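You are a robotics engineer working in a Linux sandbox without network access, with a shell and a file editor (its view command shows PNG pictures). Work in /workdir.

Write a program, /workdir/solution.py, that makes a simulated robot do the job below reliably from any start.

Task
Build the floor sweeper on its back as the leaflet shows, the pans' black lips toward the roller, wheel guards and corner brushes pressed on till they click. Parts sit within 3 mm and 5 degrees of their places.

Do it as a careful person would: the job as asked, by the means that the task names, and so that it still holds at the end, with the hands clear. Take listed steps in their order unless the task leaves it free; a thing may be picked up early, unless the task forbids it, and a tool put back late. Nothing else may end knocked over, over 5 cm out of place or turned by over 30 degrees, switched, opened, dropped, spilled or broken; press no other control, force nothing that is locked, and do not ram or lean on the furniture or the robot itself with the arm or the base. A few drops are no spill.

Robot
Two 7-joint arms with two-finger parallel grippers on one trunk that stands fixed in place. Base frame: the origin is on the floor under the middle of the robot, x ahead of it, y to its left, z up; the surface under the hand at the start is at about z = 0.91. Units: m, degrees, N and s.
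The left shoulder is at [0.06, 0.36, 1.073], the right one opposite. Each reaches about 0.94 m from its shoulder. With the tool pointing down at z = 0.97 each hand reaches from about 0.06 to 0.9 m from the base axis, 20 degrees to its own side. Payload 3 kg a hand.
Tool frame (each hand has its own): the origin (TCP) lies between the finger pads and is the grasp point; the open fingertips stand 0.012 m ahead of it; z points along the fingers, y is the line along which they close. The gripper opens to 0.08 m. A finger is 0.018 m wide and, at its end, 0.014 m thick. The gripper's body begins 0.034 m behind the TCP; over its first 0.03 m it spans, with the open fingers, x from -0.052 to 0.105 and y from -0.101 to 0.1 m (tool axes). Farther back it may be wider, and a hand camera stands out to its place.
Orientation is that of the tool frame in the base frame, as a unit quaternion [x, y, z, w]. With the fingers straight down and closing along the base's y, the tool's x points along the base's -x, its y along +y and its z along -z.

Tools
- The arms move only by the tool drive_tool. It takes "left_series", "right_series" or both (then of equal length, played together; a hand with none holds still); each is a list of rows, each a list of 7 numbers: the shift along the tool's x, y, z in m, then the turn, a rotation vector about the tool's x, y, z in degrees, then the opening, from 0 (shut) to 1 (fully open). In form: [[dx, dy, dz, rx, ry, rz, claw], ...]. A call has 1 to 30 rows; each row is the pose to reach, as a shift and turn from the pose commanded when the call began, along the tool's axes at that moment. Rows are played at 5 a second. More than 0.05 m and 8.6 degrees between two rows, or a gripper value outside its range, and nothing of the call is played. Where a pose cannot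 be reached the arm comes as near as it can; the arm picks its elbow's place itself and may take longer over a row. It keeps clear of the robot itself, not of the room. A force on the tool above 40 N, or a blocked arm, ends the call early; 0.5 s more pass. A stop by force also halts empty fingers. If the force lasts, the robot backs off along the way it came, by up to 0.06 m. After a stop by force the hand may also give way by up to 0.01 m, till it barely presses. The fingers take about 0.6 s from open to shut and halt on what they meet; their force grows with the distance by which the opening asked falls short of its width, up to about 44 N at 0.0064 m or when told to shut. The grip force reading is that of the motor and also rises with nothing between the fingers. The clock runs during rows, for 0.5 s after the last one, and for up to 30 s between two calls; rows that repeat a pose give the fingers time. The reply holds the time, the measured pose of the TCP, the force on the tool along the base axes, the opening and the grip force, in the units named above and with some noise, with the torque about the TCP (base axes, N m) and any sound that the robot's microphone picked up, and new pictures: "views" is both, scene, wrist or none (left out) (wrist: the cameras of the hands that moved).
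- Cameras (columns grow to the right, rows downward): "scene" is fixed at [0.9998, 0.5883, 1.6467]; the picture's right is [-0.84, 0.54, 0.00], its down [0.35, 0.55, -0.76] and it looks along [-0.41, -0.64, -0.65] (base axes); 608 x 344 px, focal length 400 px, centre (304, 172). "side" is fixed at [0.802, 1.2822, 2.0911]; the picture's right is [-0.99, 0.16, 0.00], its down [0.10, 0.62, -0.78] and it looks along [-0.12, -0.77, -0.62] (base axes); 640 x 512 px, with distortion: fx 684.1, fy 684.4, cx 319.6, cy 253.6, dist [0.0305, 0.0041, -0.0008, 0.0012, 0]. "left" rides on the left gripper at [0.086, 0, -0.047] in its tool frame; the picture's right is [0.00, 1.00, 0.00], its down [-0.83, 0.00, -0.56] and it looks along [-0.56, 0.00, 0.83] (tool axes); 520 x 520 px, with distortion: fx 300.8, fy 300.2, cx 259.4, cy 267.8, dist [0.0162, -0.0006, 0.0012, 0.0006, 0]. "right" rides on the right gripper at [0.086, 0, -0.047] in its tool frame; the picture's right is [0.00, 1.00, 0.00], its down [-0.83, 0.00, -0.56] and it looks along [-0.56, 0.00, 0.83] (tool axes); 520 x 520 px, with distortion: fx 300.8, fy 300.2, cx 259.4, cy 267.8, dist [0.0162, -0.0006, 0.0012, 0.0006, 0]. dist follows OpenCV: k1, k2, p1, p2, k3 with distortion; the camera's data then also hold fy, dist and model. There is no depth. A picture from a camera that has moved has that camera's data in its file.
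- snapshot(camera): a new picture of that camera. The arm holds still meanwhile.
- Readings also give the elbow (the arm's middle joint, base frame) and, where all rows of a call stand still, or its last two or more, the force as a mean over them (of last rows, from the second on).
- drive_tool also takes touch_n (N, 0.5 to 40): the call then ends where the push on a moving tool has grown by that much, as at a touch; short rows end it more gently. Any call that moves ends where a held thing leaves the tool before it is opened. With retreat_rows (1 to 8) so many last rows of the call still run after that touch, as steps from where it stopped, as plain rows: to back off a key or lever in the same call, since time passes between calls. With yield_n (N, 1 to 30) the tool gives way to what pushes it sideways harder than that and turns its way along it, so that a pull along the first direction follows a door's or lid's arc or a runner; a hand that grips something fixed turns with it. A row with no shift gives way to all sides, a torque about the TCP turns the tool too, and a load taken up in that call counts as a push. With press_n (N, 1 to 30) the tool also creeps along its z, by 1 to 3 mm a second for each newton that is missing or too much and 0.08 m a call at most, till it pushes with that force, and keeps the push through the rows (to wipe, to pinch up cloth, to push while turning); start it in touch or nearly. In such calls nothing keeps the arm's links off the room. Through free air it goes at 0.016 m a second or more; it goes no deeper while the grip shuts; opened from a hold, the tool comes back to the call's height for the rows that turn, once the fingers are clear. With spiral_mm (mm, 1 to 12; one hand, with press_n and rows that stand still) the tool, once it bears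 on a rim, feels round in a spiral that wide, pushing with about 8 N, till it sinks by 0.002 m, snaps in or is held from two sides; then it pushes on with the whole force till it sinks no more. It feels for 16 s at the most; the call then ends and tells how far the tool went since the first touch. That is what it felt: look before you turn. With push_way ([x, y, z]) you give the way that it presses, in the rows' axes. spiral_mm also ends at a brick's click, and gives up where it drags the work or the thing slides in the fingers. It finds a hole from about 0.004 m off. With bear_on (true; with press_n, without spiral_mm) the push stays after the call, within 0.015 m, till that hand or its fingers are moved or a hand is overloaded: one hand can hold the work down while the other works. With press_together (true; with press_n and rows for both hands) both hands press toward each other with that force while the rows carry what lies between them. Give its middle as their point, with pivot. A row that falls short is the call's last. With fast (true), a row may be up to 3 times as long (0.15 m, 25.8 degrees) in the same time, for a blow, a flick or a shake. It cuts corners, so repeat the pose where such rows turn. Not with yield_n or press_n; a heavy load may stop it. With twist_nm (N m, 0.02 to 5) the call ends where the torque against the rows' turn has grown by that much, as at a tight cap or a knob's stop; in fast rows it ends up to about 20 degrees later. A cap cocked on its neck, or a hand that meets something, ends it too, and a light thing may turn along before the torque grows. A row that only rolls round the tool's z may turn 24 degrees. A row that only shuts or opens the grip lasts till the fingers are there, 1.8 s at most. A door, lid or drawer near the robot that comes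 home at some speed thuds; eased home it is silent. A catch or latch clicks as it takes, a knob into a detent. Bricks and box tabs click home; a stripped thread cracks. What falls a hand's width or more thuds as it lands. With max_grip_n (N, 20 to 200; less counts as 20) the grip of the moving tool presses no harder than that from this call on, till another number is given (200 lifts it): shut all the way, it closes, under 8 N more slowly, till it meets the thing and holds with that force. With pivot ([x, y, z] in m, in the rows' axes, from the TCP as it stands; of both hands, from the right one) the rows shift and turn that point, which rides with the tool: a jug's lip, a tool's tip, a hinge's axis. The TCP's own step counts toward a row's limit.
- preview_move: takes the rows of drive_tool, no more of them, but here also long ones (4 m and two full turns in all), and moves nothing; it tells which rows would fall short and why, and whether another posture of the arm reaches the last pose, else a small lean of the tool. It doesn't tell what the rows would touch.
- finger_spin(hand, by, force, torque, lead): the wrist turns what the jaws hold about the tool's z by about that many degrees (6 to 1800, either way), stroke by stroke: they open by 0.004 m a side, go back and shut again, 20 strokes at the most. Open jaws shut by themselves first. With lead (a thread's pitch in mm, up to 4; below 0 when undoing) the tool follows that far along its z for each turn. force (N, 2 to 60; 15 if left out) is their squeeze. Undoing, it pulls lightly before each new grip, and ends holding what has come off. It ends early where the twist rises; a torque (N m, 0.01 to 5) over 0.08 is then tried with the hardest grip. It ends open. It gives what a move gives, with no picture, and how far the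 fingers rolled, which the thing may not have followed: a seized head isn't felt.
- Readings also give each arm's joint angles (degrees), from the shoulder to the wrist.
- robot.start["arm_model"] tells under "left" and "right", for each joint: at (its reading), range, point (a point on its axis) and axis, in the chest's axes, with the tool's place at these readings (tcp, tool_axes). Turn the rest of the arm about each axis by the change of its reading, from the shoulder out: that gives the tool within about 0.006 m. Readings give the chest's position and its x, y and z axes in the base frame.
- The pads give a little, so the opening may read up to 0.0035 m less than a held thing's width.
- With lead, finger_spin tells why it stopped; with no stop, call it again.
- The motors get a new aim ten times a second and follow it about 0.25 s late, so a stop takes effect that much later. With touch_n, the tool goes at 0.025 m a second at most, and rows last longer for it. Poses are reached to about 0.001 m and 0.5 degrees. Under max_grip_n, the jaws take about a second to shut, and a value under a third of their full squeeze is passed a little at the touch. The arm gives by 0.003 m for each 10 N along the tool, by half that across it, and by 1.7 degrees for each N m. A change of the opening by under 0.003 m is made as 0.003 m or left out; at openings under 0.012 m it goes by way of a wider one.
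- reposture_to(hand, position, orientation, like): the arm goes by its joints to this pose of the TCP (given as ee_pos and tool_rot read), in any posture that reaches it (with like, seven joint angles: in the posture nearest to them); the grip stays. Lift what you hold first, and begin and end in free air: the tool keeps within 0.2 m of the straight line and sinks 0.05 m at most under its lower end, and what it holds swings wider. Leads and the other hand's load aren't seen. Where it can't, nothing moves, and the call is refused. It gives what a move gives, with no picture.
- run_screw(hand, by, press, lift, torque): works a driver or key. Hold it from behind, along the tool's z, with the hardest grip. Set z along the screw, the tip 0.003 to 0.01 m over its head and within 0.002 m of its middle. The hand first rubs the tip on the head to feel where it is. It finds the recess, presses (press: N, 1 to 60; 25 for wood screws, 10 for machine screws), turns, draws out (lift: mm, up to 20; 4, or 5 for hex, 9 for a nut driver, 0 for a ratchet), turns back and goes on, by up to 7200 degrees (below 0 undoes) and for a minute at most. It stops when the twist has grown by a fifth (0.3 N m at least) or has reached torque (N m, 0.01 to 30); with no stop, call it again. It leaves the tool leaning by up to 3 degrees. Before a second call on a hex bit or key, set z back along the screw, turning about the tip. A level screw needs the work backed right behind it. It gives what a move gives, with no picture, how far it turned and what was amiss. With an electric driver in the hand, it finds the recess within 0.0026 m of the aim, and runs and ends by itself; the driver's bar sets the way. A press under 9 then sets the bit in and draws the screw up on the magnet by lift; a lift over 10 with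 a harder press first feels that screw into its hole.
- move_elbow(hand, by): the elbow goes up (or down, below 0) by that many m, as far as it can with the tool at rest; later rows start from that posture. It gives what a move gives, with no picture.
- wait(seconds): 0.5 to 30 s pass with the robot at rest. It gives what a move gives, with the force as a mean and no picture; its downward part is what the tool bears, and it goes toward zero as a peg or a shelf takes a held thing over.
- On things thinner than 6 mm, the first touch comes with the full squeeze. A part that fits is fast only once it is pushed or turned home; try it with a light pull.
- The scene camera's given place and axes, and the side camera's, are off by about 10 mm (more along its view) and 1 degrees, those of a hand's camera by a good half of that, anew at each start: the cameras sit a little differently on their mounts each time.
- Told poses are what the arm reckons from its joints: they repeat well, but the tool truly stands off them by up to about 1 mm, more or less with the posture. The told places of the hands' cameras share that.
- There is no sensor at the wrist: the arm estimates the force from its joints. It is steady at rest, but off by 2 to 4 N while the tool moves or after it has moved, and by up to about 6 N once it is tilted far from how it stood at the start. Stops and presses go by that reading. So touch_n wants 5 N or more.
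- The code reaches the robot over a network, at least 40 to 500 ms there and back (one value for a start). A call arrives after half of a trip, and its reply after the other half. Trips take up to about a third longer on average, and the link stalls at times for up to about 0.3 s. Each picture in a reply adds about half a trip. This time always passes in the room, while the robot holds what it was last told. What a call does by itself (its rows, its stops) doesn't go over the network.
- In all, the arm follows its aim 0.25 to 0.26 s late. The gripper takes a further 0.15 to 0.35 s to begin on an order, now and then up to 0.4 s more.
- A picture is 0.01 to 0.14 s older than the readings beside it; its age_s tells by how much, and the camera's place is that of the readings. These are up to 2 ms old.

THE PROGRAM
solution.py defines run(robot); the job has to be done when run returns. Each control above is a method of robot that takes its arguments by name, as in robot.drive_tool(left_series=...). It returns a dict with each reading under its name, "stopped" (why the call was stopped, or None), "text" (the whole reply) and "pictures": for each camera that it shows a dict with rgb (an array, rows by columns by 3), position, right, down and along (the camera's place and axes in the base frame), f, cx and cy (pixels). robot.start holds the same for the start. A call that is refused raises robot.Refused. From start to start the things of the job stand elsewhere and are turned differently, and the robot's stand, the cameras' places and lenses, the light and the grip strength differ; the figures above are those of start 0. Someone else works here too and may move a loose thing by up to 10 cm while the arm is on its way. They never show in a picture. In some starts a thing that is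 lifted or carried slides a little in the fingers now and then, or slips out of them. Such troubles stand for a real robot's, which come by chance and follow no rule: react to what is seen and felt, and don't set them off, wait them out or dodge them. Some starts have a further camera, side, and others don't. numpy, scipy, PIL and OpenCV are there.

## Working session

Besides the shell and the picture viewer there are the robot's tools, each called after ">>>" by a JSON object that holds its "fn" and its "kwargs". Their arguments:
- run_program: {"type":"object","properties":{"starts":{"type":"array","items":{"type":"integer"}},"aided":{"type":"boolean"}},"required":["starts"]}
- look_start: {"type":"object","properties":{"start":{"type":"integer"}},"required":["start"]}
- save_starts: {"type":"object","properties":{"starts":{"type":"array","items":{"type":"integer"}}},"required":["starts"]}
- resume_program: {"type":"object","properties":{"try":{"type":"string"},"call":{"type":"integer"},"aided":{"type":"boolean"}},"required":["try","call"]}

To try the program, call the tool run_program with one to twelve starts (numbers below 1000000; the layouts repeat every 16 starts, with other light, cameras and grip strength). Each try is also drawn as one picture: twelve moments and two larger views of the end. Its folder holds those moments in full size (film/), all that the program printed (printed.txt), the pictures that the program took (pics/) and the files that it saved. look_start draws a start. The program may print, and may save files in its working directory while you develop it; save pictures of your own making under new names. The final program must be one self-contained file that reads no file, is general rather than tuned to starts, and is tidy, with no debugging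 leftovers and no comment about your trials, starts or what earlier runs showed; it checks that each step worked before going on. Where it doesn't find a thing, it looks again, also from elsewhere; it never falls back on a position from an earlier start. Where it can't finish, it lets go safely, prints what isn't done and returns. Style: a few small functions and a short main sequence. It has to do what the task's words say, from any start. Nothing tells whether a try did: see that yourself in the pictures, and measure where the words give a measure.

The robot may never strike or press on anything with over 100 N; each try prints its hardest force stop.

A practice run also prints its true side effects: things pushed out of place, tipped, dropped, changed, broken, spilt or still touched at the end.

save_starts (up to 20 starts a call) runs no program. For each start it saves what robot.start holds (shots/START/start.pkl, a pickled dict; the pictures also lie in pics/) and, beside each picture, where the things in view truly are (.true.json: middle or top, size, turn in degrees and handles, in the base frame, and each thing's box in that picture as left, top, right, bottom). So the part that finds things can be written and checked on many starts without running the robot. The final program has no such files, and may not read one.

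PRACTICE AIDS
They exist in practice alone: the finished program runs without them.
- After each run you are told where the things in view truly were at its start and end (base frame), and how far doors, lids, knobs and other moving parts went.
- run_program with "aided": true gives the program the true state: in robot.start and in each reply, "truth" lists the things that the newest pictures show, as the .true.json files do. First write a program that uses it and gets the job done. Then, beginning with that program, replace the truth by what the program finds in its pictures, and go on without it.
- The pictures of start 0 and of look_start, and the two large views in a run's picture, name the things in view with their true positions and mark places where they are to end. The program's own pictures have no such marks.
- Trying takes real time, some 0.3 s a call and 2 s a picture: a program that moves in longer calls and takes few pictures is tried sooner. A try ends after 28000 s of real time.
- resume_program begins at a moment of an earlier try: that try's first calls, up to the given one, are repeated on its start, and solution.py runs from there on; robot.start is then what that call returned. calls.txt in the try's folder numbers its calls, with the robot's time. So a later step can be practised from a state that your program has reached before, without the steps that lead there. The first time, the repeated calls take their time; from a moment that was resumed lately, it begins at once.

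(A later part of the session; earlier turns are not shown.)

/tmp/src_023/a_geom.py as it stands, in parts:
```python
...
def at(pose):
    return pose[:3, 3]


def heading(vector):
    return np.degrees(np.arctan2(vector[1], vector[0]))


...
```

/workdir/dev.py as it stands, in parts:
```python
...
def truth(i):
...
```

```bash
cd /workdir && cat src/h_work.py
```

```text
# ---------------------------------------------------------------- keeping track of things

# Trials and doubts for a held part that has stayed, slid or pivoted in the fingers.
SLIPS = [(grid(x=up_to(3, 1), y=up_to(1.5, 0.75)), (1.5, 1, 0.3, 0.2, 0.2, 0.4)),
         (grid(y=(-1, 0, 1), z=range(-18, 4)), (1, 0.7, 1, 0.2, 0.5, 0.4)),
         (grid(x=(-2, 0, 2), y=(-1, 0, 1), z=np.arange(-12, 5, 1.5), pitch=range(-14, 15)), (1, 0.7, 1, 0.2, 1, 0.4))]
ASTRAY = grid(x=up_to(8, 2), y=up_to(8, 2), z=range(0, 14, 2), pitch=up_to(6, 3))


def sight(bench, view, thing, doubt, trials=None):
    """Fits a thing where it is thought to be, and also from trial poses round there."""
    shape, doubt, others = SHAPES[thing.kind], doubt_of(thing.kind, doubt), bench.solids(thing)
    if trials is None:
        return fit([view], shape, thing.pose, doubt, others)
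    return hunt(view, shape, thing.pose, trials, doubt, others)


def relocate(bench, part, pose):
    """Notes a loose part's new pose; the roller takes its cradle along."""
    for cradle in bench.all("cradle") if part.kind == "roller" else []:
        if apart(cradle.pose, part.pose) < 0.035:
            cradle.pose = pose @ inverse(part.pose) @ cradle.pose
    part.pose = pose


def locate(bench, view, part):
    """Measures a loose part anew. Returns how far it is from where it was thought to be."""
    askew = part.fell and not is_level(part.pose)
    found = sight(bench, view, part, *((SNUG, part.pose @ CLOSE) if askew else (FLAT, part.pose @ NEARBY)))
    distance = np.linalg.norm(gap(part.kind, found.pose, part.pose), axis=1).max()
    if not (found.score > 0.35 if distance < 4 * MM else is_there(part.kind, found, 0.1)):
        raise Trouble(f"the {part.kind} is not where it was")
    relocate(bench, part, found.pose)
    return distance


def follow_housing(bench, view):
    """Corrects the housing's pose by a close view. Returns whether it is about where it was."""
    found = sight(bench, view, bench.housing, FLAT)
    there = found.score > 0.35 and apart(found.pose, bench.housing.pose) < 5 * MM
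    if there:
        bench.set_housing(found.pose)
    return there


def find_housing(bench):
    """Looks for the housing from above, wherever it may have been pushed. Returns the view."""
    known = bench.housing.pose
    for arm, turns in itertools.product(bench.by_turn(), ((0, 40, -40), (90, -90, 60, -60))):
        for view in bench.inspect(arm, moved(known, (0, 0, 0.03)), turns) if arm is bench.active or not bench.active.load else []:
            fits = []
            for guess in (known, search([view], MARKS["housing"], known, (0.3, 0.3), up_to(30, 2), 1, 4 * MM)[0][1]):
                bench.set_housing(guess)
                fits.append(sight(bench, view, bench.housing, FLAT, guess @ NEARBY))
            found = max(fits, key=lambda found: found.score)
            there = found.score > (0.4 if apart(found.pose, known) < 4 * MM else 0.55)
            bench.set_housing(found.pose if there else known)
            if there:
                return view
    raise Trouble("the housing is not to be seen")


def along_pads(change):
    """As much of a change in the tool's frame as shut fingers allow."""
    return from_steps(to_steps(change) * (1, 0, 1, 0, 1, 0))


def check_hold(bench, arm, view):
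    """Notes if the held part has slid or swung in the fingers."""
    part = arm.load
    if not arm.holds():
        raise Trouble(f"the {part.kind} is not between the fingers")
    if part.kind == "roller":  # from so near its bristles give no outline, so it is seated by touch
        return
    level = shift(*at(view.tool)) @ turn(z=heading(view.tool[:3, 1]) - 90)
    fits = [sight(bench, view, part, doubt, level @ moves @ inverse(level) @ part.pose)
            for moves, doubt in SLIPS[:3 if KINDS[part.kind].ends is LONG else 2]]
    rises = np.array([gap(part.kind, found.pose, part.pose)[:, 2] for found in fits]) / MM
    surprises = 0.06 * ramp(abs(rises.mean(1)), 1, 2) + 0.2 * ramp(np.ptp(rises, axis=1), 3, 12)
    found, rise, _ = max(zip(fits, rises, surprises), key=lambda entry: entry[0].score - entry[2])
    if found.score > 0.4 and rise.min() < -1.5:
        note("SLID", inverse(part.pose) @ found.pose)
        arm.held = along_pads(inverse(view.tool) @ found.pose @ inverse(arm.held)) @ arm.held
        part.pose = view.tool @ arm.held


def is_home(bench, kind, pose, seat):
    """Whether a part that was seen at a pose is in a seat, as nearly as a picture tells."""
    x, y, z = abs(gap(kind, pose, bench.housing.pose @ seat) @ bench.housing.pose[:3, :3]).max(0) / MM
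    return max(x, y) < 3.5 and z < 4 + 2 * KINDS[kind].clicks


def judge(bench, view, part):
    """Where a view shows a part that should be in its seat, and whether it is there."""
    found = sight(bench, view, part, SNUG)
    if found.score < 0.35 or KINDS[part.kind].ends is LONG:
        astray = sight(bench, view, part, (2, 2, 2, 1, 2, 2), part.pose @ ASTRAY)
        found = astray if astray.score > max(found.score + 0.15, 0.5) else found
    there = found.score > 0.3 and is_home(bench, part.kind, found.pose, part.seat)
    note("seat", part.kind, round(float(found.score), 2), there)
    return found, there


def check_seat(bench, arm, part):
    """Looks whether a part that was let go is in its seat, from other sides if in doubt. If not, it is loose again."""
    fits = []
    for turns in (None, (0, 40, -40), (70, -70, 100, -100)):
        for view in [arm.look()] if turns is None else bench.inspect(arm, at(part.pose), turns):
            if not follow_housing(bench, view):
                find_housing(bench)
            found, there = judge(bench, view, part)
            if there:
                return
            fits.append(found)
    part.pose, part.seat = max(fits, key=lambda found: found.score).pose, None
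    raise Trouble(f"the {part.kind} is not in its place")


# ---------------------------------------------------------------- taking and fitting parts

# Ways into a tight seat, one end first and then against that wall: x, y, z in mm and a tilt in degrees.
ENTRIES = {"comb": [(-3, 0, 47, 4), (-3, 0, 38, 4), (1.5, 0, 37, 4), (1.5, 0, 31, 0), (0, 0, 27, 0)],
           "roller": [(-2.5, 0, 18, 3), (-2.5, 0, 10, 3), (2.5, 0, 9, 3), (2.5, 0, 4, 0), (0, 0, 3, 0)],
           "pan": [(-3, -2, 47, 4), (-3, -2, 38, 4), (1.5, -2, 37, 4), (1.5, -2, 31, 0), (0, -2, 28, 0),
                   (0, 1.3, 22, 0), (0, 1, 7, 0)]}


def hovering(arm, pose):
    return arm.drawn_to(pose @ shift(z=-HOVER))


def taking(way):
    """The tool's pose that takes the part where it now lies."""
    return way.part.pose @ way.twin @ way.grasp


def reach_for(bench, way):
    """Brings the open fingers round a part. Returns False, without that, if it now lies badly for the plan."""
    arm, part = way.arm, way.part
    bench.use(arm)
    for view in bench.inspect(arm, at(part.pose), (0, 40, -40, 80, -80)) if part.kind == "roller" else []:
        locate(bench, view, part)
    arm.opening = opening_for(way.width, way.nudge)
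    bench.travel(arm, hovering(arm, taking(way)))
    for _ in range(3):
        distance = locate(bench, arm.look(), part)
        if not arm.reaches(taking(way)) or hazard(taking(way), jaws_skin(arm.opening), bench.relief(part)) == np.inf:
            return False
        arm.move(hovering(arm, taking(way)))
        if distance < 5 * MM:
            break
    stopped = arm.move(taking(way), pace=0.005, touch_n=8)
    note("reached", inverse(taking(way)) @ arm.pose, bool(stopped))
    if stopped and apart(arm.pose, taking(way)) > 2 * MM:
        arm.move(hovering(arm, taking(way)), pace=0.015)
        raise Trouble(f"the hand did not get down to the {part.kind}: {stopped}")
    return True


def push_aside(bench, way):
    """Moves a part on the counter by closing the fingers gently on it."""
    arm, before = way.arm, way.part.pose
    arm.move(arm.aim, max_grip_n=40)
    arm.grip(0)
    arm.grip(opening_for(way.width))
    arm.move(hovering(arm, arm.aim), pace=0.015, max_grip_n=200)
    relocate(bench, way.part, shift(*at(before @ way.twin)[:2]) @ turn(z=way.nudge.skew) @ shift(*-at(before)[:2]) @ before)


def lift(bench, way):
    """Grips a part and lifts it clear."""
    arm, part, goal = way.arm, way.part, taking(way)
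    arm.grip(0)
    note("gripped", part.kind, arm.width, arm.reply[arm.side + "_grip_force"], inverse(goal) @ arm.pose)
    arm.load, arm.span, arm.origin = part, way.width, goal @ inverse(way.grasp)
    arm.held = along_pads(inverse(arm.pose) @ goal) @ inverse(way.grasp)
    if not arm.holds():
        raise Trouble(f"the fingers missed the {part.kind}")
    free = arm.drawn_to(shift(z=0.015) @ goal)
    stopped = arm.play(arm.path(goal, free, pace=0.005) + arm.path(free, raised(arm, free), pace=0.015))
    if stopped:
        raise Trouble(f"lifting the {part.kind} was stopped: {stopped}")
    check_hold(bench, arm, arm.look())


def lower(arm, target, entry=()):
    """Lowers the held part toward a target until it touches, in rows short enough to do so gently."""
    side = min((1, -1), key=lambda side: arm.wrist(target @ turn(y=4 * side) @ inverse(arm.held))[0])
    stops = [target @ shift(side * x * MM, y * MM, z * MM) @ turn(y=side * tilt) for x, y, z, tilt in entry]
    stops = stops or [shift(z=(KINDS[arm.load.kind].depth + 6) * MM) @ target]
    stops = [pose @ inverse(arm.held) for pose in (*stops, shift(z=-3 * MM) @ target)]
    above = arm.drawn_to(shift(z=max(at(arm.aim)[2] - at(stops[0])[2], 0)) @ stops[0])
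    arm.move(above)
    arm.play(arm.path(above, stops[0], pace=0.005) + arm.path(*stops, pace=0.002), touch_n=7)
    note("down", inverse(target) @ arm.pose @ arm.held, arm.reply[arm.side + "_contact_force"], arm.reply[arm.side + "_torque"])


def insert(arm, target, entry):
    """Lowers the held part into a seat, feeling for the way in if it lands on a rim. Returns whether it is down."""
    def heights():
        return gap(arm.load.kind, arm.pose @ arm.held, target)[:, 2]

    spec, before = KINDS[arm.load.kind], np.inf
    lower(arm, target, entry)
    while arm.holds() and (3 + 1.3 * spec.clicks) * MM < heights().max() < before - 2 * MM and np.ptp(heights()) < 7 * MM:
        before = heights().max()
        arm.press(8, spiral_mm=4)
        note("spiral", inverse(target) @ arm.pose @ arm.held, arm.width)
    return heights().max() < spec.perch * MM


def let_go(arm):
    arm.load = None
    arm.grip(opening_for(arm.span))
    arm.move(hovering(arm, arm.aim), pace=0.015)


def carry(bench, way):
    """Brings the held part over its target, and measures it and the housing once more."""
    arm = way.arm
    for again in (True, False):
        bench.travel(arm, raised(arm, bench.housing.pose @ way.target @ inverse(arm.held)))
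        view = arm.look()
        check_hold(bench, arm, view)
        if follow_housing(bench, view):
            break
        if again:
            find_housing(bench)


def set_down(bench, way):
    """Lays the held part on a ledge."""
    carry(bench, way)
    way.part.pose = bench.housing.pose @ way.target
    lower(way.arm, way.part.pose)
    let_go(way.arm)


def set_upright(bench, arm):
    """Lets the held part go over a free spot, turned so that it may settle the right way up."""
    part, pose = arm.load, plan_release(bench, arm)
    note("release", inverse(bench.housing.pose) @ pose, inverse(bench.housing.pose) @ pose @ inverse(arm.held))
    bench.travel(arm, raised(arm, pose @ inverse(arm.held)))
    lower(arm, pose)
    part.pose = pose
    let_go(arm)
    raise Trouble(f"the {part.kind} had to be laid down anew")


def build_in(bench, way, seat):
    """Fits the held part into its seat and lets go."""
    arm, part = way.arm, way.part
    arm.heard = ""
    for attempt in range(3):
        carry(bench, way)
        if insert(arm, bench.housing.pose @ way.target, ENTRIES.get(part.kind, ()) if attempt < 2 else ()):
            let_go(arm)
            part.seat, part.pose, part.clicked = seat, bench.housing.pose @ seat, "snap" in arm.heard
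            return check_seat(bench, arm, part)
    raise Trouble(f"the {part.kind} does not go in")


def plan_press(bench, part):
    """An arm, and a pose at which its shut fingertips just touch the middle of a part's top."""
    top = moved(part.pose, (0, 0, max(solid.corners[:, 2].max() for solid in SHAPES[part.kind])))
    ways = list(itertools.product(range(0, 360, 30), up_to(30, 10)))
    poses = np.array([stance(top, heading(part.pose[:3, 0]) + yaw, (0, lean, 0)) @ shift(np.sign(lean) * 7 * MM, 0, -12 * MM)
                      for yaw, lean in ways])
    costs, relief = np.array([abs(lean) / 5 for _, lean in ways]), bench.relief(part)
    (cost, index), arm = min(((easiest(arm, poses, costs + 3 * (arm is not bench.active), np.inf, jaws_skin(0.0), relief), arm)
                              for arm in bench.arms), key=first)
    if cost == np.inf:
        raise Trouble(f"no hand gets at the {part.kind} to press it")
    return arm, poses[index]


def click_home(bench, part):
    """Presses on a part's top with the shut fingertips until it clicks."""
    arm, pose = plan_press(bench, part)
    above = arm.drawn_to(shift(z=0.015) @ pose)
    bench.use(arm)
    arm.opening, arm.heard = 0, ""
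    bench.travel(arm, above)
    arm.move(shift(z=-4 * MM) @ pose, pace=0.002, touch_n=6)
    note("top", arm.side, pose, inverse(pose) @ arm.pose)
    for force in (22, 26, 30):
        if "snap" not in arm.heard:
            arm.press(force)
            note("pressed", force, inverse(pose) @ arm.pose, arm.reply[arm.side + "_contact_force"])
    arm.move(above, pace=0.005)
    part.clicked = "snap" in arm.heard
    if not part.clicked:
        part.seat = None
        bench.mislay(part)
        raise Trouble(f"the {part.kind} does not click")


# ---------------------------------------------------------------- the job

FARTHER = [moved(turn(z=a), (reach, 0, 0)) for reach, count in ((0.085, 6), (0.16, 12)) for a in range(0, 360, 360 // count)]


def put_back(bench):
    """Returns what the hand still holds to where it was taken from."""
    arm = bench.active
    if arm.holds():
        bench.travel(arm, raised(arm, arm.origin @ inverse(arm.held)))
        lower(arm, arm.origin)
    if arm.load:
        arm.load.pose = arm.origin if arm.holds() else arm.pose @ arm.held
        bench.mislay(arm.load)
        let_go(arm)


def review(bench, views):
    """Checks the loose things that the views show."""
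    for thing in [thing for thing in bench.things if thing.seat is None and thing.kind in (*KINDS, *HOLDERS)]:
        if not thing.fell and max(shown(view, thing.kind, thing.pose) for view in views) > 0.8:
            seen = measure(views, thing.kind, thing.pose, FLAT, bench.solids(thing))
            note("review", thing.kind, seen.score, inverse(thing.pose) @ seen.pose)
            if is_there(thing.kind, seen):
                thing.pose = seen.pose
            else:
                bench.mislay(thing)


def look_round(bench, spot):
    """Views of a spot from several sides."""
    views = []
    for arm in bench.by_turn():
        for turns in ((0, 20, -20), (80, 60, 40), (160, 130, -130), (-80, -60, -40)) if len(views) < 3 else ():
            views += bench.inspect(arm, spot + (0, 0, 0.02), turns, (0, -10, 10, 20, 30))
    return views


def retrieve(bench, views, part, centre, margin=0.0):
    """Puts a part that went astray back on the bench, if the views show it round a spot."""
    views = sorted(views, key=lambda view: -worth(view, part.kind, shift(*centre - below(part)) @ part.pose))[:4]
    found = find_fallen(bench, views, part, centre)
    if is_there(part.kind, found, margin):
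        part.seat = next((seat for seat in free_seats(bench, part.kind) if is_home(bench, part.kind, found.pose, seat)), None)
        part.pose, part.fell, part.clicked = found.pose, True, False
        bench.astray.remove(part)
        bench.things.append(part)
        bench.set_housing(bench.housing.pose)


def look_again(bench, kind, mishaps):
    """Frees the hand and looks for the parts of a kind that went astray: where they were last, then all over."""
    put_back(bench)
    views = [find_housing(bench)]
    for part in [part for part in bench.astray if part.kind == kind][:missing(bench, kind)]:
        views += look_round(bench, below(part))
        review(bench, views)
        retrieve(bench, views, part, below(part))
    take_stock(bench, views)
    if missing(bench, kind):
        for arm in bench.by_turn():
            views += look_over(bench, arm, (0, 40, -40) if mishaps % 2 else (60, -60, 30, -30))
        review(bench, views)
        take_stock(bench, views)
    for part in [part for part in bench.astray if part.kind == kind]:
        for step in FARTHER[:6 if kind in ("comb", "pan", "guard") else None]:
            if missing(bench, kind) and part in bench.astray:
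                retrieve(bench, views, part, below(part) + step, 0.1)
    bench.astray = [part for part in bench.astray if part.kind != kind]
    note("views", bench, views)


def unfinished(bench):
    """The kinds of parts that are not all built in, in the leaflet's order."""
    return [kind for kind, spec in KINDS.items()
            if free_seats(bench, kind) or spec.clicks and not all(part.clicked for part in bench.all(kind))]


def choose(bench, kind):
    """The next move for a kind of part. One that has fallen comes first, as it may lie in the way."""
    loose = [part for part in bench.all(kind) if part.seat is None]
    if not loose:
        raise Trouble(f"no {kind} is to be seen")
    loose = [part for part in loose if part.fell] or loose
    way = NO_PLAN if any(map(is_toppled, loose)) else plan_fitting(bench, loose)
    if way is NO_PLAN:
        way = min((plan_rescue(bench, part) for part in loose if part.fell), key=first, default=NO_PLAN)
    if way is NO_PLAN:
        bench.mislay(loose[0])
        raise Trouble(f"no hand gets at the {kind}")
    return way


def handle(bench, way):
    """Carries out a plan."""
    way.part.tried.append((way.arm, taking(way)))
    if not reach_for(bench, way):
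        return None
    if way.nudge != NO_NUDGE:
        return push_aside(bench, way)
    lift(bench, way)
    if way.target is None:
        return set_upright(bench, way.arm)
    seat = next((seat for seat in KINDS[way.part.kind].seats if apart(seat, way.target) < MM), None)
    return set_down(bench, way) if seat is None else build_in(bench, way, seat)


def do_step(bench, kind):
    """Presses home a part that waits for it, or else fits the next one or moves it to where it can be fitted from."""
    for part in bench.all(kind):
        if KINDS[kind].clicks and part.seat is not None and not part.clicked:
            click_home(bench, part)
            return
    way = choose(bench, kind)
    note("plan", kind, way.arm.side, way.cost, way.width, way.twin, way.grasp, way.target, way.nudge)
    try:
        handle(bench, way)
    except (Trouble, bench.robot.Refused):
        if way.arm.load is None:
            bench.mislay(way.part)
        raise


def build(bench):
    """Works through the steps, with a new look round after each mishap; gives up if they go on for one part."""
    mishaps, sure = Counter(), True
    for _ in range(120):
        if not unfinished(bench):
            break
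        kind = unfinished(bench)[0]
        step = kind, len(free_seats(bench, kind))
        if mishaps[step] > 9:
            break
        try:
            if sure:
                do_step(bench, kind)
            else:
                look_again(bench, kind, mishaps[step])
            sure = True
        except (Trouble, bench.robot.Refused) as trouble:
            print("looking again:", trouble)
            note("TROUBLE", str(trouble), inverse(bench.housing.pose) @ bench.active.pose, bench.active.width)
            mishaps[step], sure = mishaps[step] + 1, False


def withdraw(bench):
    put_back(bench)
    bench.travel(bench.active, bench.active.parked())


def run(robot):
    bench = Bench(robot)
    for stage in (survey, build, withdraw):
        try:
            stage(bench)
        except (Trouble, robot.Refused) as trouble:
            print("stopped:", trouble)
    print("not done: " + ", ".join(unfinished(bench)) if unfinished(bench) else "the sweeper is built")
```

```bash
cd /workdir && cat src/c_search.py src/d_arm.py; cat t36.py; cat t39.py; cat t42.py; cat dev.py
```

```text
# ---------------------------------------------------------------- finding things

# A mark: a clue shows at this height on these patches (x, y, length, width) and not on those; in mm.
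Mark = namedtuple("Mark", "clue height on off")


def rim(length, width, gap=3, band=6):
    """Four patches round a rectangle."""
    return [*[(0, s * (width + band + 2 * gap) / 2, length, band) for s in (1, -1)],
            *[(s * (length + band + 2 * gap) / 2, 0, band, width) for s in (1, -1)]]


def corners_of(x, y, length, width):
    return [(a * x, b * y, length, width) for a in (1, -1) for b in (1, -1)]


MARKS = {
    "bottle": [Mark("green", 20, [(0, 0, 50, 50)], []), Mark("green", 100, [(0, 0, 50, 50)], [])],
    "housing": [Mark("red", 30, [(0, 0, 250, 184)], rim(250, 184, 8, 25)),
                Mark("red", 33, corners_of(105, 112, 22, 26), corners_of(60, 120, 40, 20) + corners_of(150, 80, 24, 40))],
    "comb": [Mark("yellow", 6, [(0, 0, 168, 10)], rim(170, 12, 4, 8))],
    "roller": [Mark("dark", 30, [(0, 0, 156, 38)], rim(160, 50, 8, 10))],
    "rack": [Mark("wood", 25, [(0, 19, 280, 8), (0, -19, 280, 8)], rim(290, 56, 10, 10))],
    "cradle": [Mark("wood", 8, [(87, 0, 14, 52), (-87, 0, 14, 52), (0, 24, 160, 6), (0, -24, 160, 6)], rim(188, 54, 8, 10)),
               Mark("dark", 30, [(0, 0, 156, 38)], rim(160, 50, 8, 10))],
    "guard": [Mark("dark", 3, [(17, 0, 10, 180), (-17, 0, 10, 180), (0, 0, 24, 60)], rim(47, 184)),
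              Mark("dark", 3, [(0, 0, 44, 60), (0, 88, 44, 6), (0, -88, 44, 6)], [(0, 58, 14, 42), (0, -58, 14, 42)])],
    "pan": [Mark("dark", 36, [(0, 0, 154, 4)], [(0, 13, 160, 10), (0, -13, 160, 10), (88, 0, 10, 14), (-88, 0, 10, 14)])],
    "brush": [Mark("blue", 6, [(0, 0, 26, 26)], rim(34, 34, 4, 6)), Mark("tuft", 22, [(0, 0, 26, 26)], rim(40, 40, 4, 6))],
}


def clue_in(view, clue):
    """A map from 0 to 1 of a colour or texture that gives things away."""
    red, green, blue = cv2.split(view.image)
    total = red + green + blue + 0.1
    warm = np.minimum(red - blue, green - blue) / total
    if clue == "green":
        return ramp((green - np.maximum(red, blue)) / total, 0.05, 0.12)
    if clue == "red":
        return ramp(np.minimum(red - green, red - 2 * green + blue) / total, 0.02, 0.08)
    if clue == "yellow":
        return ramp(warm, 0.15, 0.23)
    if clue == "wood":
        return ramp(warm, 0.035, 0.07) * ramp((red - green) / total, 0.01, 0.04) * (warm < 0.22)
    if clue == "blue":
        return ramp((blue - red) / total, 0.06, 0.14)
    light = cv2.blur(cv2.dilate(cv2.blur(total, (5, 5)), np.ones((61, 61), np.uint8)), (61, 61))
    if clue == "dark":
        colour = np.maximum.reduce([abs(red - green), abs(green - blue), abs(blue - red)]) / (total + 0.3)
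        return (1 - ramp(total / light, 0.3, 0.55)) * (1 - ramp(colour, 0.07, 0.14))
    if clue == "tuft":
        rough = blurred(abs(total - blurred(total, 2)), 3) / light
        return ramp(1 - total / light, 0.15, 0.35) * ramp(rough, 0.004, 0.015)
    return np.clip((blurred(total, 1.5) - blurred(total, 5)) / light, -0.05, 0.05) * view.clear


def clue_map(views, clue, points):
    """A clue at points in the room, as the mean over the views that show them; near views count more."""
    total, weights = 0.0, 1e-9
    for view in views:
        pixels, inside = view.project(points)
        weight = inside * sample(view.clear, pixels) / ((points - at(view.camera)) ** 2).sum(-1) ** 2
        total, weights = total + weight * sample(clue_in(view, clue), pixels), weights + weight
    return (total / weights).astype(np.float32)


def stencil(patches, yaw, cell):
    """A kernel that takes the mean over turned patches."""
    half = int(max((np.hypot(abs(x) + a / 2, abs(y) + b / 2) for x, y, a, b in patches), default=0) * MM / cell) + 1
    kernel = np.zeros((2 * half + 1, 2 * half + 1), np.uint8)
    for x, y, length, width in patches:
        corners = [(x + a * length / 2, y + b * width / 2, 0) for a, b in ((1, 1), (1, -1), (-1, -1), (-1, 1))]
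        pixels = moved(turn(z=yaw), corners)[:, :2] * MM / cell + half
        cv2.fillConvexPoly(kernel, (pixels * 16).round().astype(np.int32), 1, shift=4)
    return kernel.astype(np.float32) / max(kernel.sum(), 1)


def search(views, marks, frame, size, yaws, count, cell=2.5 * MM):
    """The likeliest places of a thing on the counter round a frame, best first, as (merit, pose)."""
    xs, ys = (np.arange(-half, half, cell) for half in size)
    ground = np.stack([*np.meshgrid(xs, ys), np.zeros((len(ys), len(xs)))], -1)
    maps = {key: clue_map(views, key[0], moved(frame, ground + (0, 0, key[1] * MM))) for key in {m[:2] for m in marks}}
    merits = np.ones((len(yaws), len(ys), len(xs)), np.float32)
    for merit, yaw in zip(merits, yaws):
        for mark in marks:
            on, off = (cv2.filter2D(maps[mark[:2]], -1, stencil(patches, yaw, cell), borderType=cv2.BORDER_CONSTANT)
                       for patches in (mark.on, mark.off))
            merit *= np.maximum(on - off, 0) ** (1 / len(marks))
    found, best = [], merits.max(0)
    for _ in range(count):
        row, column = np.unravel_index(best.argmax(), best.shape)
        yaw = yaws[merits[:, row, column].argmax()]
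        found.append((best[row, column], frame @ shift(xs[column], ys[row]) @ turn(z=yaw)))
        cv2.circle(best, (int(column), int(row)), int(0.025 / cell), 0, -1)
    return found


def find_leaflet(views, housing, cell=5 * MM):
    """The leaflet leans behind the housing, on the plane where its print agrees between the views."""
    xs, heights = np.meshgrid(np.arange(-0.6, 0.6, cell), np.arange(0, 0.25, cell))
    sheet = np.stack([xs, heights * LEAFLET_LEAN, heights], -1)
    columns, found = abs(np.subtract.outer(np.arange(-0.21, 0.2101, cell), (-0.136, 0, 0.136))).min(1) < 0.041, []
    prints = [clue_in(view, "print") for view in views]
    for y, yaw in itertools.product(np.arange(0.13, 0.42, cell), range(-8, 9, 2)):
        foot = housing @ shift(y=y) @ turn(z=yaw)
        seen = [view.project(moved(foot, sheet)) for view in views]
        layers = np.array([sample(image, pixels) * inside for image, (pixels, inside) in zip(prints, seen)])
        agreement = np.convolve((layers.sum(0) ** 2 - (layers ** 2).sum(0)).sum(0), columns, "same")
        found.append((agreement.max(), foot @ shift(x=xs[0, agreement.argmax()])))
    return max(found, key=first)[1]


# ---------------------------------------------------------------- arms

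DOWN = turn(y=180)
OPEN = 0.08
STRETCH = 0.7185  # from shoulder to wrist
FELL_SHORT = "it fell short"
HAND = [Solid([(a * x, b * y, z) for x, y, z in ((15, 93, -34.5), (18, 98, -37), (19, 101, -43), (22, 102, -70), (32, 100, -110))
               for a in (1, -1) for b in (1, -1)], "vague"),
        box((-52, -20), 17, (-80, -42), "vague"), box((70, 107), 16, (-84, -47), "vague")]


@functools.cache
def fingers(width, margin=0.0):
    """The two fingers at an opening, in the tool's frame."""
    inner = width / MM / 2
    rings = [(12 + margin, 9, 14), (-5, 9, 14.5), (-20, 11, 22), (-36, 11, 25)]
    return mirrored([Solid([(side * (half + margin), y, z) for z, half, thick in pair for side in (1, -1)
                            for y in (inner - margin, inner + thick + margin)], "vague")
                     for pair in itertools.pairwise(rings)], 1)


def skin(solids):
    """Points on the edges of solids, and on their faces toward z."""
    x, y = np.mgrid[-110:110:7, -110:110:7].reshape(2, -1) * MM
    points = np.vstack([rows for s in solids for rows in (s.corners, s.edges[::2, :3], np.c_[x, y, s.top(np.eye(4), x, y)])])
    return points[np.isfinite(points[:, 2])]


@functools.cache
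def jaws_skin(width):
    return skin(fingers(width))


HAND_SKIN = skin(HAND)


def stance(point, yaw, lean=(0, 0, 0)):
    """A tool's pose: a yaw, 0 with the camera toward -x, then a lean from straight down as a rotation vector."""
    return shift(*point) @ turn(z=yaw) @ turn(*lean) @ DOWN


def yaw_and_lean(pose):
    axis = np.cross([0, 0, -1], pose[:3, 2])
    lean = unit(axis) * np.degrees(np.arctan2(np.linalg.norm(axis), -pose[2, 2]))
    yaw = heading((turn(*-lean) @ pose @ DOWN)[:3, 0])
    return yaw, moved(turn(z=-yaw), lean)


class Arm:
    def __init__(self, robot, side):
        self.robot, self.side = robot, side
        self.outward = 1 if side == "left" else -1
        self.shoulder = np.add(robot.start["chest position"], robot.start["arm_model"][side]["point"][1])
        self.read(robot.start)
        self.aim, self.opening, self.heard = self.pose, OPEN, ""
        self.told_mount = inverse(self.pose) @ camera_pose(robot.start["pictures"][side])
        self.mount = self.told_mount
        self.load, self.held, self.span, self.origin = None, None, None, None

    def read(self, reply):
        self.pose = shift(*reply[self.side + "_ee_pos"])
        self.pose[:3, :3] = Rotation.from_quat(reply[self.side + "_tool_rot"]).as_matrix()
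        self.width = reply[self.side + "_width"]
        self.reply = reply

    def holds(self):
        return self.load is not None and 0.6 < self.width / (self.span * MM) < 1.4

    def body(self):
        """Points on the hand and on what it holds, in the tool's frame."""
        load = [moved(self.held, solid.edges[:, :3]) for solid in SHAPES[self.load.kind]] if self.load else []
        return np.vstack([HAND_SKIN, jaws_skin(round(self.width, 3)), *load])

    def wrist(self, poses):
        """For poses: the wrist's distance from the shoulder, and the last joint's angle from its middle."""
        x, y, z = np.einsum("...ij,...i->j...", poses[..., :3, :3], poses[..., :3, 3] - self.shoulder)
        return np.hypot(np.hypot(x, y) - 0.088, z - 0.207), (heading((-x, -y)) - 180 + 45 * self.outward) % 360 - 180

    def reaches(self, poses):
        distance, twist = self.wrist(poses)
        return (0.235 < distance) & (distance < STRETCH) & (abs(twist) < 154)

    def drawn_to(self, pose, nearest=0.0):
        """The pose, shifted level toward or away from the shoulder as far as the arm's length asks."""
        outward = unit((at(pose) - self.shoulder) * (1, 1, 0))
        for _ in range(4):
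            distance = self.wrist(pose)[0]
            pose = shift(*outward * (np.clip(distance, nearest, STRETCH - 0.2 * MM) - distance)) @ pose
        return pose

    def between(self, start, goal, pace):
        """Poses along the straight way to the goal, turning the way that the last joint allows."""
        (yaw_a, lean_a), (yaw_b, lean_b) = yaw_and_lean(start), yaw_and_lean(goal)
        swing = heading(at(goal) - self.shoulder) - heading(at(start) - self.shoulder)
        rough = self.wrist(goal)[1] - self.wrist(start)[1] + swing
        spin = rough + (yaw_b - yaw_a - rough + 180) % 360 - 180
        count = int(max(apart(start, goal) / pace, (abs(spin) + np.linalg.norm(lean_b - lean_a)) / 7.5)) + 1
        return [stance(at(start) + k * (at(goal) - at(start)), yaw_a + k * spin, lean_a + k * (lean_b - lean_a))
                for k in np.arange(1, count + 1) / count]

    def path(self, *poses, pace=0.04):
        return [pose for a, b in itertools.pairwise(poses) for pose in self.between(a, b, pace)]

    def play(self, poses, **options):
        """Drives through poses, a row for each. Returns why it did not get to the end, or None."""
        patience = 0 if "press_n" in options else 2
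        while poses:
            origin, batch, poses = inverse(self.aim), self.between(self.aim, poses[0], 0.045) + poses[1:22], poses[22:]
            rows = [[*to_steps(origin @ pose).tolist(), self.opening / OPEN] for pose in batch]
            self.read(self.robot.drive_tool(**{self.side + "_series": rows}, **options))
            self.heard += str(self.reply.get("heard", ""))
            miss = to_steps(inverse(batch[-1]) @ self.pose)
            off = max(np.linalg.norm(miss[:3]) / (1.5 * MM), np.linalg.norm(miss[3:]))
            stopped = self.reply["stopped"]
            # Rows count from the commanded pose, which is not told; it lies between the asked and the measured one.
            self.aim = self.pose if stopped or off > 1 else batch[-1] @ from_steps(0.4 * miss)
            if stopped or off > 3 and not patience:
                return stopped or FELL_SHORT
            if off > 3:
                note("short", from_steps(miss))
                poses, patience = batch[-1:] + poses, patience - 1
        return None

    def move(self, *goals, pace=0.04, **options):
        return self.play(self.path(self.aim, *goals, pace=pace), **options)

    def press(self, force, rows=10, **options):
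        """Pushes straight down with a force."""
        return self.play([self.aim] * rows, press_n=force, push_way=(-self.aim[2, :3]).tolist(), **options)

    def grip(self, opening):
        self.opening = opening
        self.play([self.aim] * 2)

    def view(self, picture):
        margin = 8 if self.mount is self.told_mount else 1.5
        tool = camera_pose(picture) @ inverse(self.told_mount)
        return View(picture, tool @ self.mount, tool, [(fingers(round(self.width, 3), margin), tool)])

    def look(self):
        view = self.view(self.robot.snapshot(camera=self.side)["pictures"][self.side])
        if self.load:
            self.load.pose = view.tool @ self.held
        return view

    def tucked(self, bearing):
        """A pose over everything and near the shoulder, in a direction from it."""
        return stance(self.shoulder + moved(turn(z=bearing), (0.32, 0, 0.02)), bearing)

    def parked(self):
        return self.tucked(70 * self.outward)

    def is_wound(self):
        """Whether the first joint has gone the long way round, which raising the elbow of the tucked arm undoes."""
        return abs(self.reply[self.side + "_joint angles"][0]) > 140

    def raise_elbow(self):
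        self.read(self.robot.move_elbow(hand=self.side, by=0.3))
        note("unwound", self.side, self.reply[self.side + "_joint angles"], inverse(self.aim) @ self.pose, self.reply["stopped"])
        self.aim = self.pose
from t23 import *
def load(run):
    s=int(run.split('start')[1]); th=pickle.load(open('/tmp/st_%s.pkl'%run,'rb'))
    r=R(); r.start=pickle.load(open(f'shots/{s%16}/start.pkl','rb')); b=Bench(r); b.housing.pose=th[0][1]; b.things+=[Thing(k,T) for k,T in th[1:]]; b.active=b.arms[0]; return b
if __name__=='__main__':
    b=load(sys.argv[1]); H=b.housing.pose; c=b.all('comb')[0]; arm=b.arms[1]
    L=b.all('leaflet')[0]
    rel={'sheet':Relief(H,[(SHAPES['leaflet'][:1],L.pose)]),'wall':Relief(H,[(SHAPES['leaflet'][1:],L.pose)])}
    for k in('bottle','roller','cradle','housing'): rel[k]=Relief(H,[(SHAPES[k],t.pose) for t in b.all(k)])
    for off in (80,70,60):
      for end in ENDS:
        for lean in range(-5,50,5):
            pose=turn(y=lean)@end@DOWN; h=1.5+3-moved(pose,[(-9,0,12),(9,0,12)])[:,2].min(); T=c.pose@shift(off*MM,0,h*MM)@pose
            d,tw=arm.wrist(T)
            if d<0.73: print(off,'end',int(end[0,0]),'lean',lean,'dist %.0f tw %.0f'%(d*1000,tw),{k:round(min(r.room(T@shift(z=-bk),HAND_SKIN)[0] for bk in(0,.02,HOVER))*1000) for k,r in rel.items()})
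from t36 import *
run=sys.argv[1]
for dy,dx in [tuple(map(float,a.split(','))) for a in sys.argv[2:]]:
    b=load(run); H=b.housing.pose; c=b.all('comb')[0]; L=b.all('leaflet')[0]; L.pose=L.pose@shift(dx*MM,dy*MM); b.active=b.arms[1]
    for step in range(3):
        t=time.time(); P=plan_fitting(b,[c]); t=time.time()-t
        if P is NO_PLAN: print(dy,dx,'none %.0fs'%t,flush=True); break
        T=taking(P); rel=b.relief(c); r=np.min([rel.room(T@shift(z=-bk),HAND_SKIN) for bk in(0,.02,HOVER)],0)*1000
        print(dy,dx,'%.1f'%P.cost,P.arm.side,P.nudge,fmt(P.twin),fmt(P.grasp),r.round(),'reach %.0f'%((STRETCH-P.arm.wrist(T)[0])*1000),'%.0fs'%t,flush=True)
        if P.nudge==NO_NUDGE: break
        before=c.pose; c.pose=shift(*at(before@P.twin)[:2])@turn(z=P.nudge.skew)@shift(*-at(before)[:2])@before; print('   ->',fmt(inverse(H)@c.pose))
from dev import *
import sys,os
def glimpse(pics):
    m,p=search([View(q,camera_pose(q)) for q in pics], MARKS["housing"], shift(0.55, 0, COUNTER_Z), (0.6, 0.9), range(0, 180, 5), 1, 8 * MM)[0]
    return m,p
def err(p,T): return int(np.linalg.norm((at(p)-at(T))[:2])*1000), int((heading(p[:3,0])-heading(T[:3,0])+90)%180-90)
seen=set(); rows=[]
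for d in sorted(glob.glob('/workdir/runs/0*_start*'),reverse=True):
    s=int(d.split('start')[-1]); sc=sorted(glob.glob(d+'/pics/00[1-9]_scene.png')); hand=sorted(glob.glob(d+'/pics/0[01][0-9]_left.png')+glob.glob(d+'/pics/0[01][0-9]_right.png'))
    if s in seen or not sc or int(d.split('/')[-1][:3])<12 or not os.path.exists(d+'/pics/000_scene.png') or d.split('/')[-1][:3] in('021','025','026','027'): continue
    seen.add(s)
    if s%2!=int(sys.argv[1]): continue
    T=truth(s)['housing'][0]
    a=loadpic(sc[0]); b=loadpic(d+'/pics/000_scene.png'); side=[loadpic(f) for f in glob.glob(d+'/pics/000_side.png')]
    r=[glimpse(x) for x in ([a],[a,b]+side)]
    e=[err(p,T) for m,p in r]; rows.append((s,len(side),e,[m for m,p in r]))
    if max(max(x[0]/40,abs(x[1])/10) for x in e)>1 : print(s,len(side),e,np.round([m for m,p in r],2))
print(len(rows),'with side',sum(r[1] for r in rows)); E=np.abs([r[2] for r in rows]); print(np.percentile(E,[50,90,100],axis=0).reshape(3,-1)); print(np.percentile([r[3] for r in rows],[0,10,50],axis=0).round(2))
import glob,json,pickle,cv2,numpy as np,time
from mont import mont
exec(''.join(open(f).read() for f in sorted(glob.glob('/workdir/src/[a-y]_*.py'))))
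def loadpic(f):
    p=json.load(open(f[:-4]+'.json')); p['rgb']=cv2.imread(f)[...,::-1].copy(); return p
def draw(view,things,others=(),zoom=1.0,g=0.75,crop=None):
    im=(np.clip(view.image[...,::-1]*0.8,0,1)**g*255).astype(np.uint8)
    im=cv2.resize(im,None,fx=zoom,fy=zoom,interpolation=cv2.INTER_CUBIC); allp=[]
    for s,T in things:
        E=outline(view,s,T,[o for o in things if o[1] is not T]+list(others)); pts=E.points
        if not len(pts): continue
        f,a,c=find_edges(view,E,T,3); px=view.project(moved(T,pts))[0]; m=abs(((f-px)*a).sum(1)); allp.append(px)
        for p,mm,cc in zip(px,m,c):
            cv2.circle(im,tuple(int(round(((q+.5)*zoom-.5)*16)) for q in p),16,(0,255,0) if mm<1.0 and cc>.5 else (0,255,255) if mm<1.5 and cc>.3 else (255,0,255),-1,cv2.LINE_AA,4)
    if crop and allp:
        c=(np.vstack(allp).mean(0)*zoom).astype(int); c=np.clip(c,crop//2,np.array(im.shape[1::-1])-crop//2); im=im[c[1]-crop//2:c[1]+crop//2,c[0]-crop//2:c[0]+crop//2]
    return np.ascontiguousarray(im)
def fmt(T):
    s=to_steps(T); return '[%.1f %.1f %.1f | %.2f %.2f %.2f]'%(*s[:3]*1000,*s[3:])
def truth(i):
    th={}
    for c in ('scene','side','left','right'):
        for f in glob.glob(f'/workdir/shots/{i%16}/pics/000_{c}.true.json'):
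            for t in json.load(open(f))['things']: th[(t['name'],tuple(t['centre']))]=t
    o={}
    for t in th.values():
        k=t['name'].split()[-1]; o.setdefault(k,[]).append(shift(*t['centre'][:2],0.91)@turn(z=t['yaw']))
    return o
def loadk(f):
    d=pickle.load(open(f,'rb')); p=d['pic']; 
    if isinstance(p['rgb'],int): p['rgb']=pickle.load(open(glob.glob(f.rsplit('/',1)[0]+'/k%03d_*'%p['rgb'])[0],'rb'))['pic']['rgb']
    p['rgb']=cv2.imdecode(p['rgb'],1)
    v=View(p,d['camera'],d['tool'],[([Solid(c,'vague') for c in ss],T) for ss,T in d['blind']]); v.tag=d['tag']
    v.things=d['things']; v.truth=d.get('truth'); v.others=[(SHAPES[k],T) for k,T in d['others']]; return v
def kf(run,k): return glob.glob(f'/workdir/runs/{run}/k{k:03d}_*.pkl')[0]
```

```bash
cd /workdir && export OMP_NUM_THREADS=1 && python3 -u -c "
from dev import *
for i in range(16):
    T=truth(i)['housing'][0]; print(i, np.round(at(T),3), round(heading(T[:3,0])), 'bearing',round(heading(at(T))))
"; ls runs/028_start132/pics | head -60; cat runs/028_start132/printed.txt; cat src/b_vision.py | head -120
```

```text
0 [ 0.655 -0.087  0.91 ] -135 bearing -8
1 [0.637 0.072 0.91 ] -133 bearing 6
2 [0.662 0.002 0.91 ] -134 bearing 0
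3 [0.634 0.001 0.91 ] -137 bearing 0
4 [0.454 0.468 0.91 ] -92 bearing 46
5 [ 0.581 -0.003  0.91 ] -140 bearing 0
6 [0.723 0.059 0.91 ] -138 bearing 5
7 [0.615 0.108 0.91 ] -133 bearing 10
8 [0.673 0.056 0.91 ] -134 bearing 5
9 [0.647 0.134 0.91 ] -140 bearing 12
10 [0.643 0.002 0.91 ] -136 bearing 0
11 [0.613 0.096 0.91 ] -131 bearing 9
12 [0.462 0.454 0.91 ] -91 bearing 44
13 [0.598 0.036 0.91 ] -137 bearing 3
14 [0.634 0.023 0.91 ] -134 bearing 2
15 [0.641 0.074 0.91 ] -132 bearing 7
000_left.json
000_left.png
000_right.json
000_right.png
000_scene.json
000_scene.png
000_side.json
000_side.png
003_scene.json
003_scene.png
009_left.json
009_left.png
011_left.json
011_left.png
014_left.json
014_left.png
016_left.json
016_left.png
019_left.json
019_left.png
021_left.json
021_left.png
025_scene.json
025_scene.png
028_left.json
028_left.png
030_left.json
030_left.png
033_left.json
033_left.png
035_left.json
035_left.png
039_left.json
039_left.png
041_left.json
041_left.png
044_left.json
044_left.png
046_left.json
046_left.png
the left hand's camera could not be calibrated, so that hand stays idle
stopped: the housing is not to be seen
looking again: no comb is to be seen
looking again: the housing is not to be seen
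looking again: the housing is not to be seen
looking again: the housing is not to be seen
looking again: the housing is not to be seen
looking again: the housing is not to be seen
looking again: the housing is not to be seen
looking again: the housing is not to be seen
looking again: the housing is not to be seen
looking again: the housing is not to be seen
not done: comb, roller, pan, wheel, guard, brush


# ---------------------------------------------------------------- pictures

# Mixes of red, green and blue that are higher on a material than beside it.
SIGNATURES = {"red": (1, -1, 0), "yellow": (0, 1, -1), "blue": (-1, 0, 1), "wood": (1, 0, -1),
              "black": (-0.33, -0.33, -0.33), "bristle": (-0.2, -0.2, -0.6)}
# The same for one material in front of another.
PAIR_SIGNATURES = {("pin", "red"): (-1, 1, 0), ("tyre", "red"): (-1, 1, 0), ("hub", "red"): (-1, 1, 0),
                   ("steel", "red"): (-1, 1, 0), ("grey", "red"): (-1, 1, 0), ("black", "red"): (-1, 0.3, 0),
                   ("yellow", "red"): (-0.5, 1, -0.5), ("wood", "red"): (-0.6, 1, -0.2), ("bristle", "red"): (-1, 1, 0),
                   ("black", "wood"): (-1, 0, 0.3), ("bristle", "black"): (0.33, 0.33, 0.33),
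                   ("tyre", "wood"): (-1, 0, 1), ("pin", "wood"): (-1, 0, 1), ("steel", "wood"): (-1, 0, 1),
                   ("hub", "tyre"): (1, 0, -0.5), ("tyre", "hub"): (-1, 0, 0.5), ("bristle", "blue"): (1, 0, -1),
                   ("grey", "black"): (0.33, 0.33, 0.33), ("tyre", "black"): (0.33, 0.33, 0.33)}
UNSURE = {"grey", "tyre", "hub", "steel"}

# Edges in a shape's own frame: points on them, their ways along and outward, and their signatures.
Outline = namedtuple("Outline", "points along outward signatures")
Fit = namedtuple("Fit", "pose score")


def camera_pose(picture):
    pose = shift(*picture["position"])
    pose[:3, :3] = Rotation.from_matrix(np.column_stack([picture[k] for k in ("right", "down", "along")])).as_matrix()
    return pose


def blurred(image, width):
    return cv2.GaussianBlur(image, (0, 0), width)


def balanced(rgb):
    """The picture, scaled so that the counter is a neutral grey of about 1."""
    image = rgb.astype(np.float32)
    pixels = image[::4, ::4].reshape(-1, 3)
    pixels = pixels[(np.ptp(pixels, axis=1) < 0.3 * pixels.max(1)) & (pixels.max(1) < 250)]
    bright = pixels[pixels.sum(1) >= np.percentile(pixels.sum(1), 70)]
    return image / np.median(bright, axis=0)


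class View:
    """A picture with its camera. For a hand camera, tool is the hand's pose and blind what hides things."""

    def __init__(self, picture, camera, tool=None, blind=()):
        self.picture, self.camera, self.tool, self.blind = picture, camera, tool, list(blind)
        self.focal = np.array([picture["f"], picture.get("fy", picture["f"])])
        self.centre = np.array([picture["cx"], picture["cy"]])
        self.dist = np.array(picture.get("dist", np.zeros(5)))
        self.image = blurred(balanced(picture["rgb"]), 0.8)
        self.size = np.array(self.image.shape[1::-1])

    def clear(self):
        """A map of where the fingers hide nothing."""
        clear = np.ones(self.image.shape[:2], np.uint8)
        for solids, pose in self.blind:
            for solid in solids:
                cv2.fillConvexPoly(clear, cv2.convexHull(self.project(moved(pose, solid.corners))[0].astype(np.int32)), 0)
        return clear

    def project(self, points):
        """The pixels of points, and which of them lie in the picture."""
        local = moved(inverse(self.camera), points)
        x, y = np.moveaxis(np.clip(local[..., :2] / np.maximum(local[..., 2:], 0.005), -3, 3), -1, 0)
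        k1, k2, p1, p2, k3 = self.dist
        rr = x * x + y * y
        bulge = 1 + rr * (k1 + rr * (k2 + rr * k3))
        pixels = self.centre + self.focal * np.stack([x * bulge + 2 * p1 * x * y + p2 * (rr + 2 * x * x),
                                                      y * bulge + 2 * p2 * x * y + p1 * (rr + 2 * y * y)], -1)
        return pixels, (local[..., 2] > 0.01) & (rr < 3) & ((pixels > 5) & (pixels < self.size - 6)).all(-1)


def sample(image, pixels):
    return cv2.remap(image, pixels.astype(np.float32), None, cv2.INTER_LINEAR, borderMode=cv2.BORDER_REPLICATE)


def first_hits(eye, points, things):
    """For rays from the eye through points: the distance and the material of what they meet first."""
    reach, material = np.full(len(points), np.inf), np.full(len(points), "", object)
    for solids, pose in things:
        local_eye, rays = moved(inverse(pose), eye), unit(points - eye) @ pose[:3, :3]
        for solid in solids:
            entry = solid.entry(local_eye, rays)
            material[entry < reach] = solid.material
            reach = np.minimum(reach, entry)
    return reach, material


def signature(front, behind):
    """The colour mix that falls across an edge, then 1 if it may as well rise; None if there is no edge."""
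    if (front, behind) in PAIR_SIGNATURES:
        return (*PAIR_SIGNATURES[front, behind], 0)
    if front in SIGNATURES and front != behind:
        return (*SIGNATURES[front], 0)
    if front in UNSURE:
        return 0.33, 0.33, 0.33, 1
    return None


def outline(view, solids, pose, others):
    """The edges of a shape that the view should show."""
    edges = np.vstack([solid.edges for solid in solids])
    front = np.repeat([solid.material for solid in solids], [len(solid.edges) for solid in solids])
    points, along, normal_a, normal_b = np.split(edges, 4, axis=1)
    sight = points - moved(inverse(pose), at(view.camera))
    faces_a, faces_b = (normal_a * sight).sum(1) < 0, (normal_b * sight).sum(1) < 0
    crease = faces_a & faces_b & (((normal_a * normal_b).sum(1) < 0.1) & (front == "grey"))
    keep = ((faces_a != faces_b) | crease) & view.project(moved(pose, points))[1]
    points, along, sight, front, crease = points[keep], along[keep], sight[keep], front[keep], crease[keep]
    outward = unit(np.cross(along, sight))
    outward *= np.sign((outward * (normal_a + normal_b)[keep]).sum(1))[:, None]
    distance = np.linalg.norm(sight, axis=1)
    beside = points + outward * (1.5 * distance / view.focal[0])[:, None]
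    reach, material = first_hits(at(view.camera), moved(pose, np.r_[points, beside]),
                                 [(solids, pose), *others, *view.blind])
    (reach_on, reach_beside), behind = np.split(reach, 2), material[len(points):]
    signatures = [signature(a, b) for a, b in zip(front, behind)]
    flush = (front == behind) & ~crease & (reach_beside < distance + 3 * MM)
    keep = (reach_on > distance - 0.7 * MM) & (reach_beside > distance - 4 * MM) & (behind != "vague") & ~flush
```

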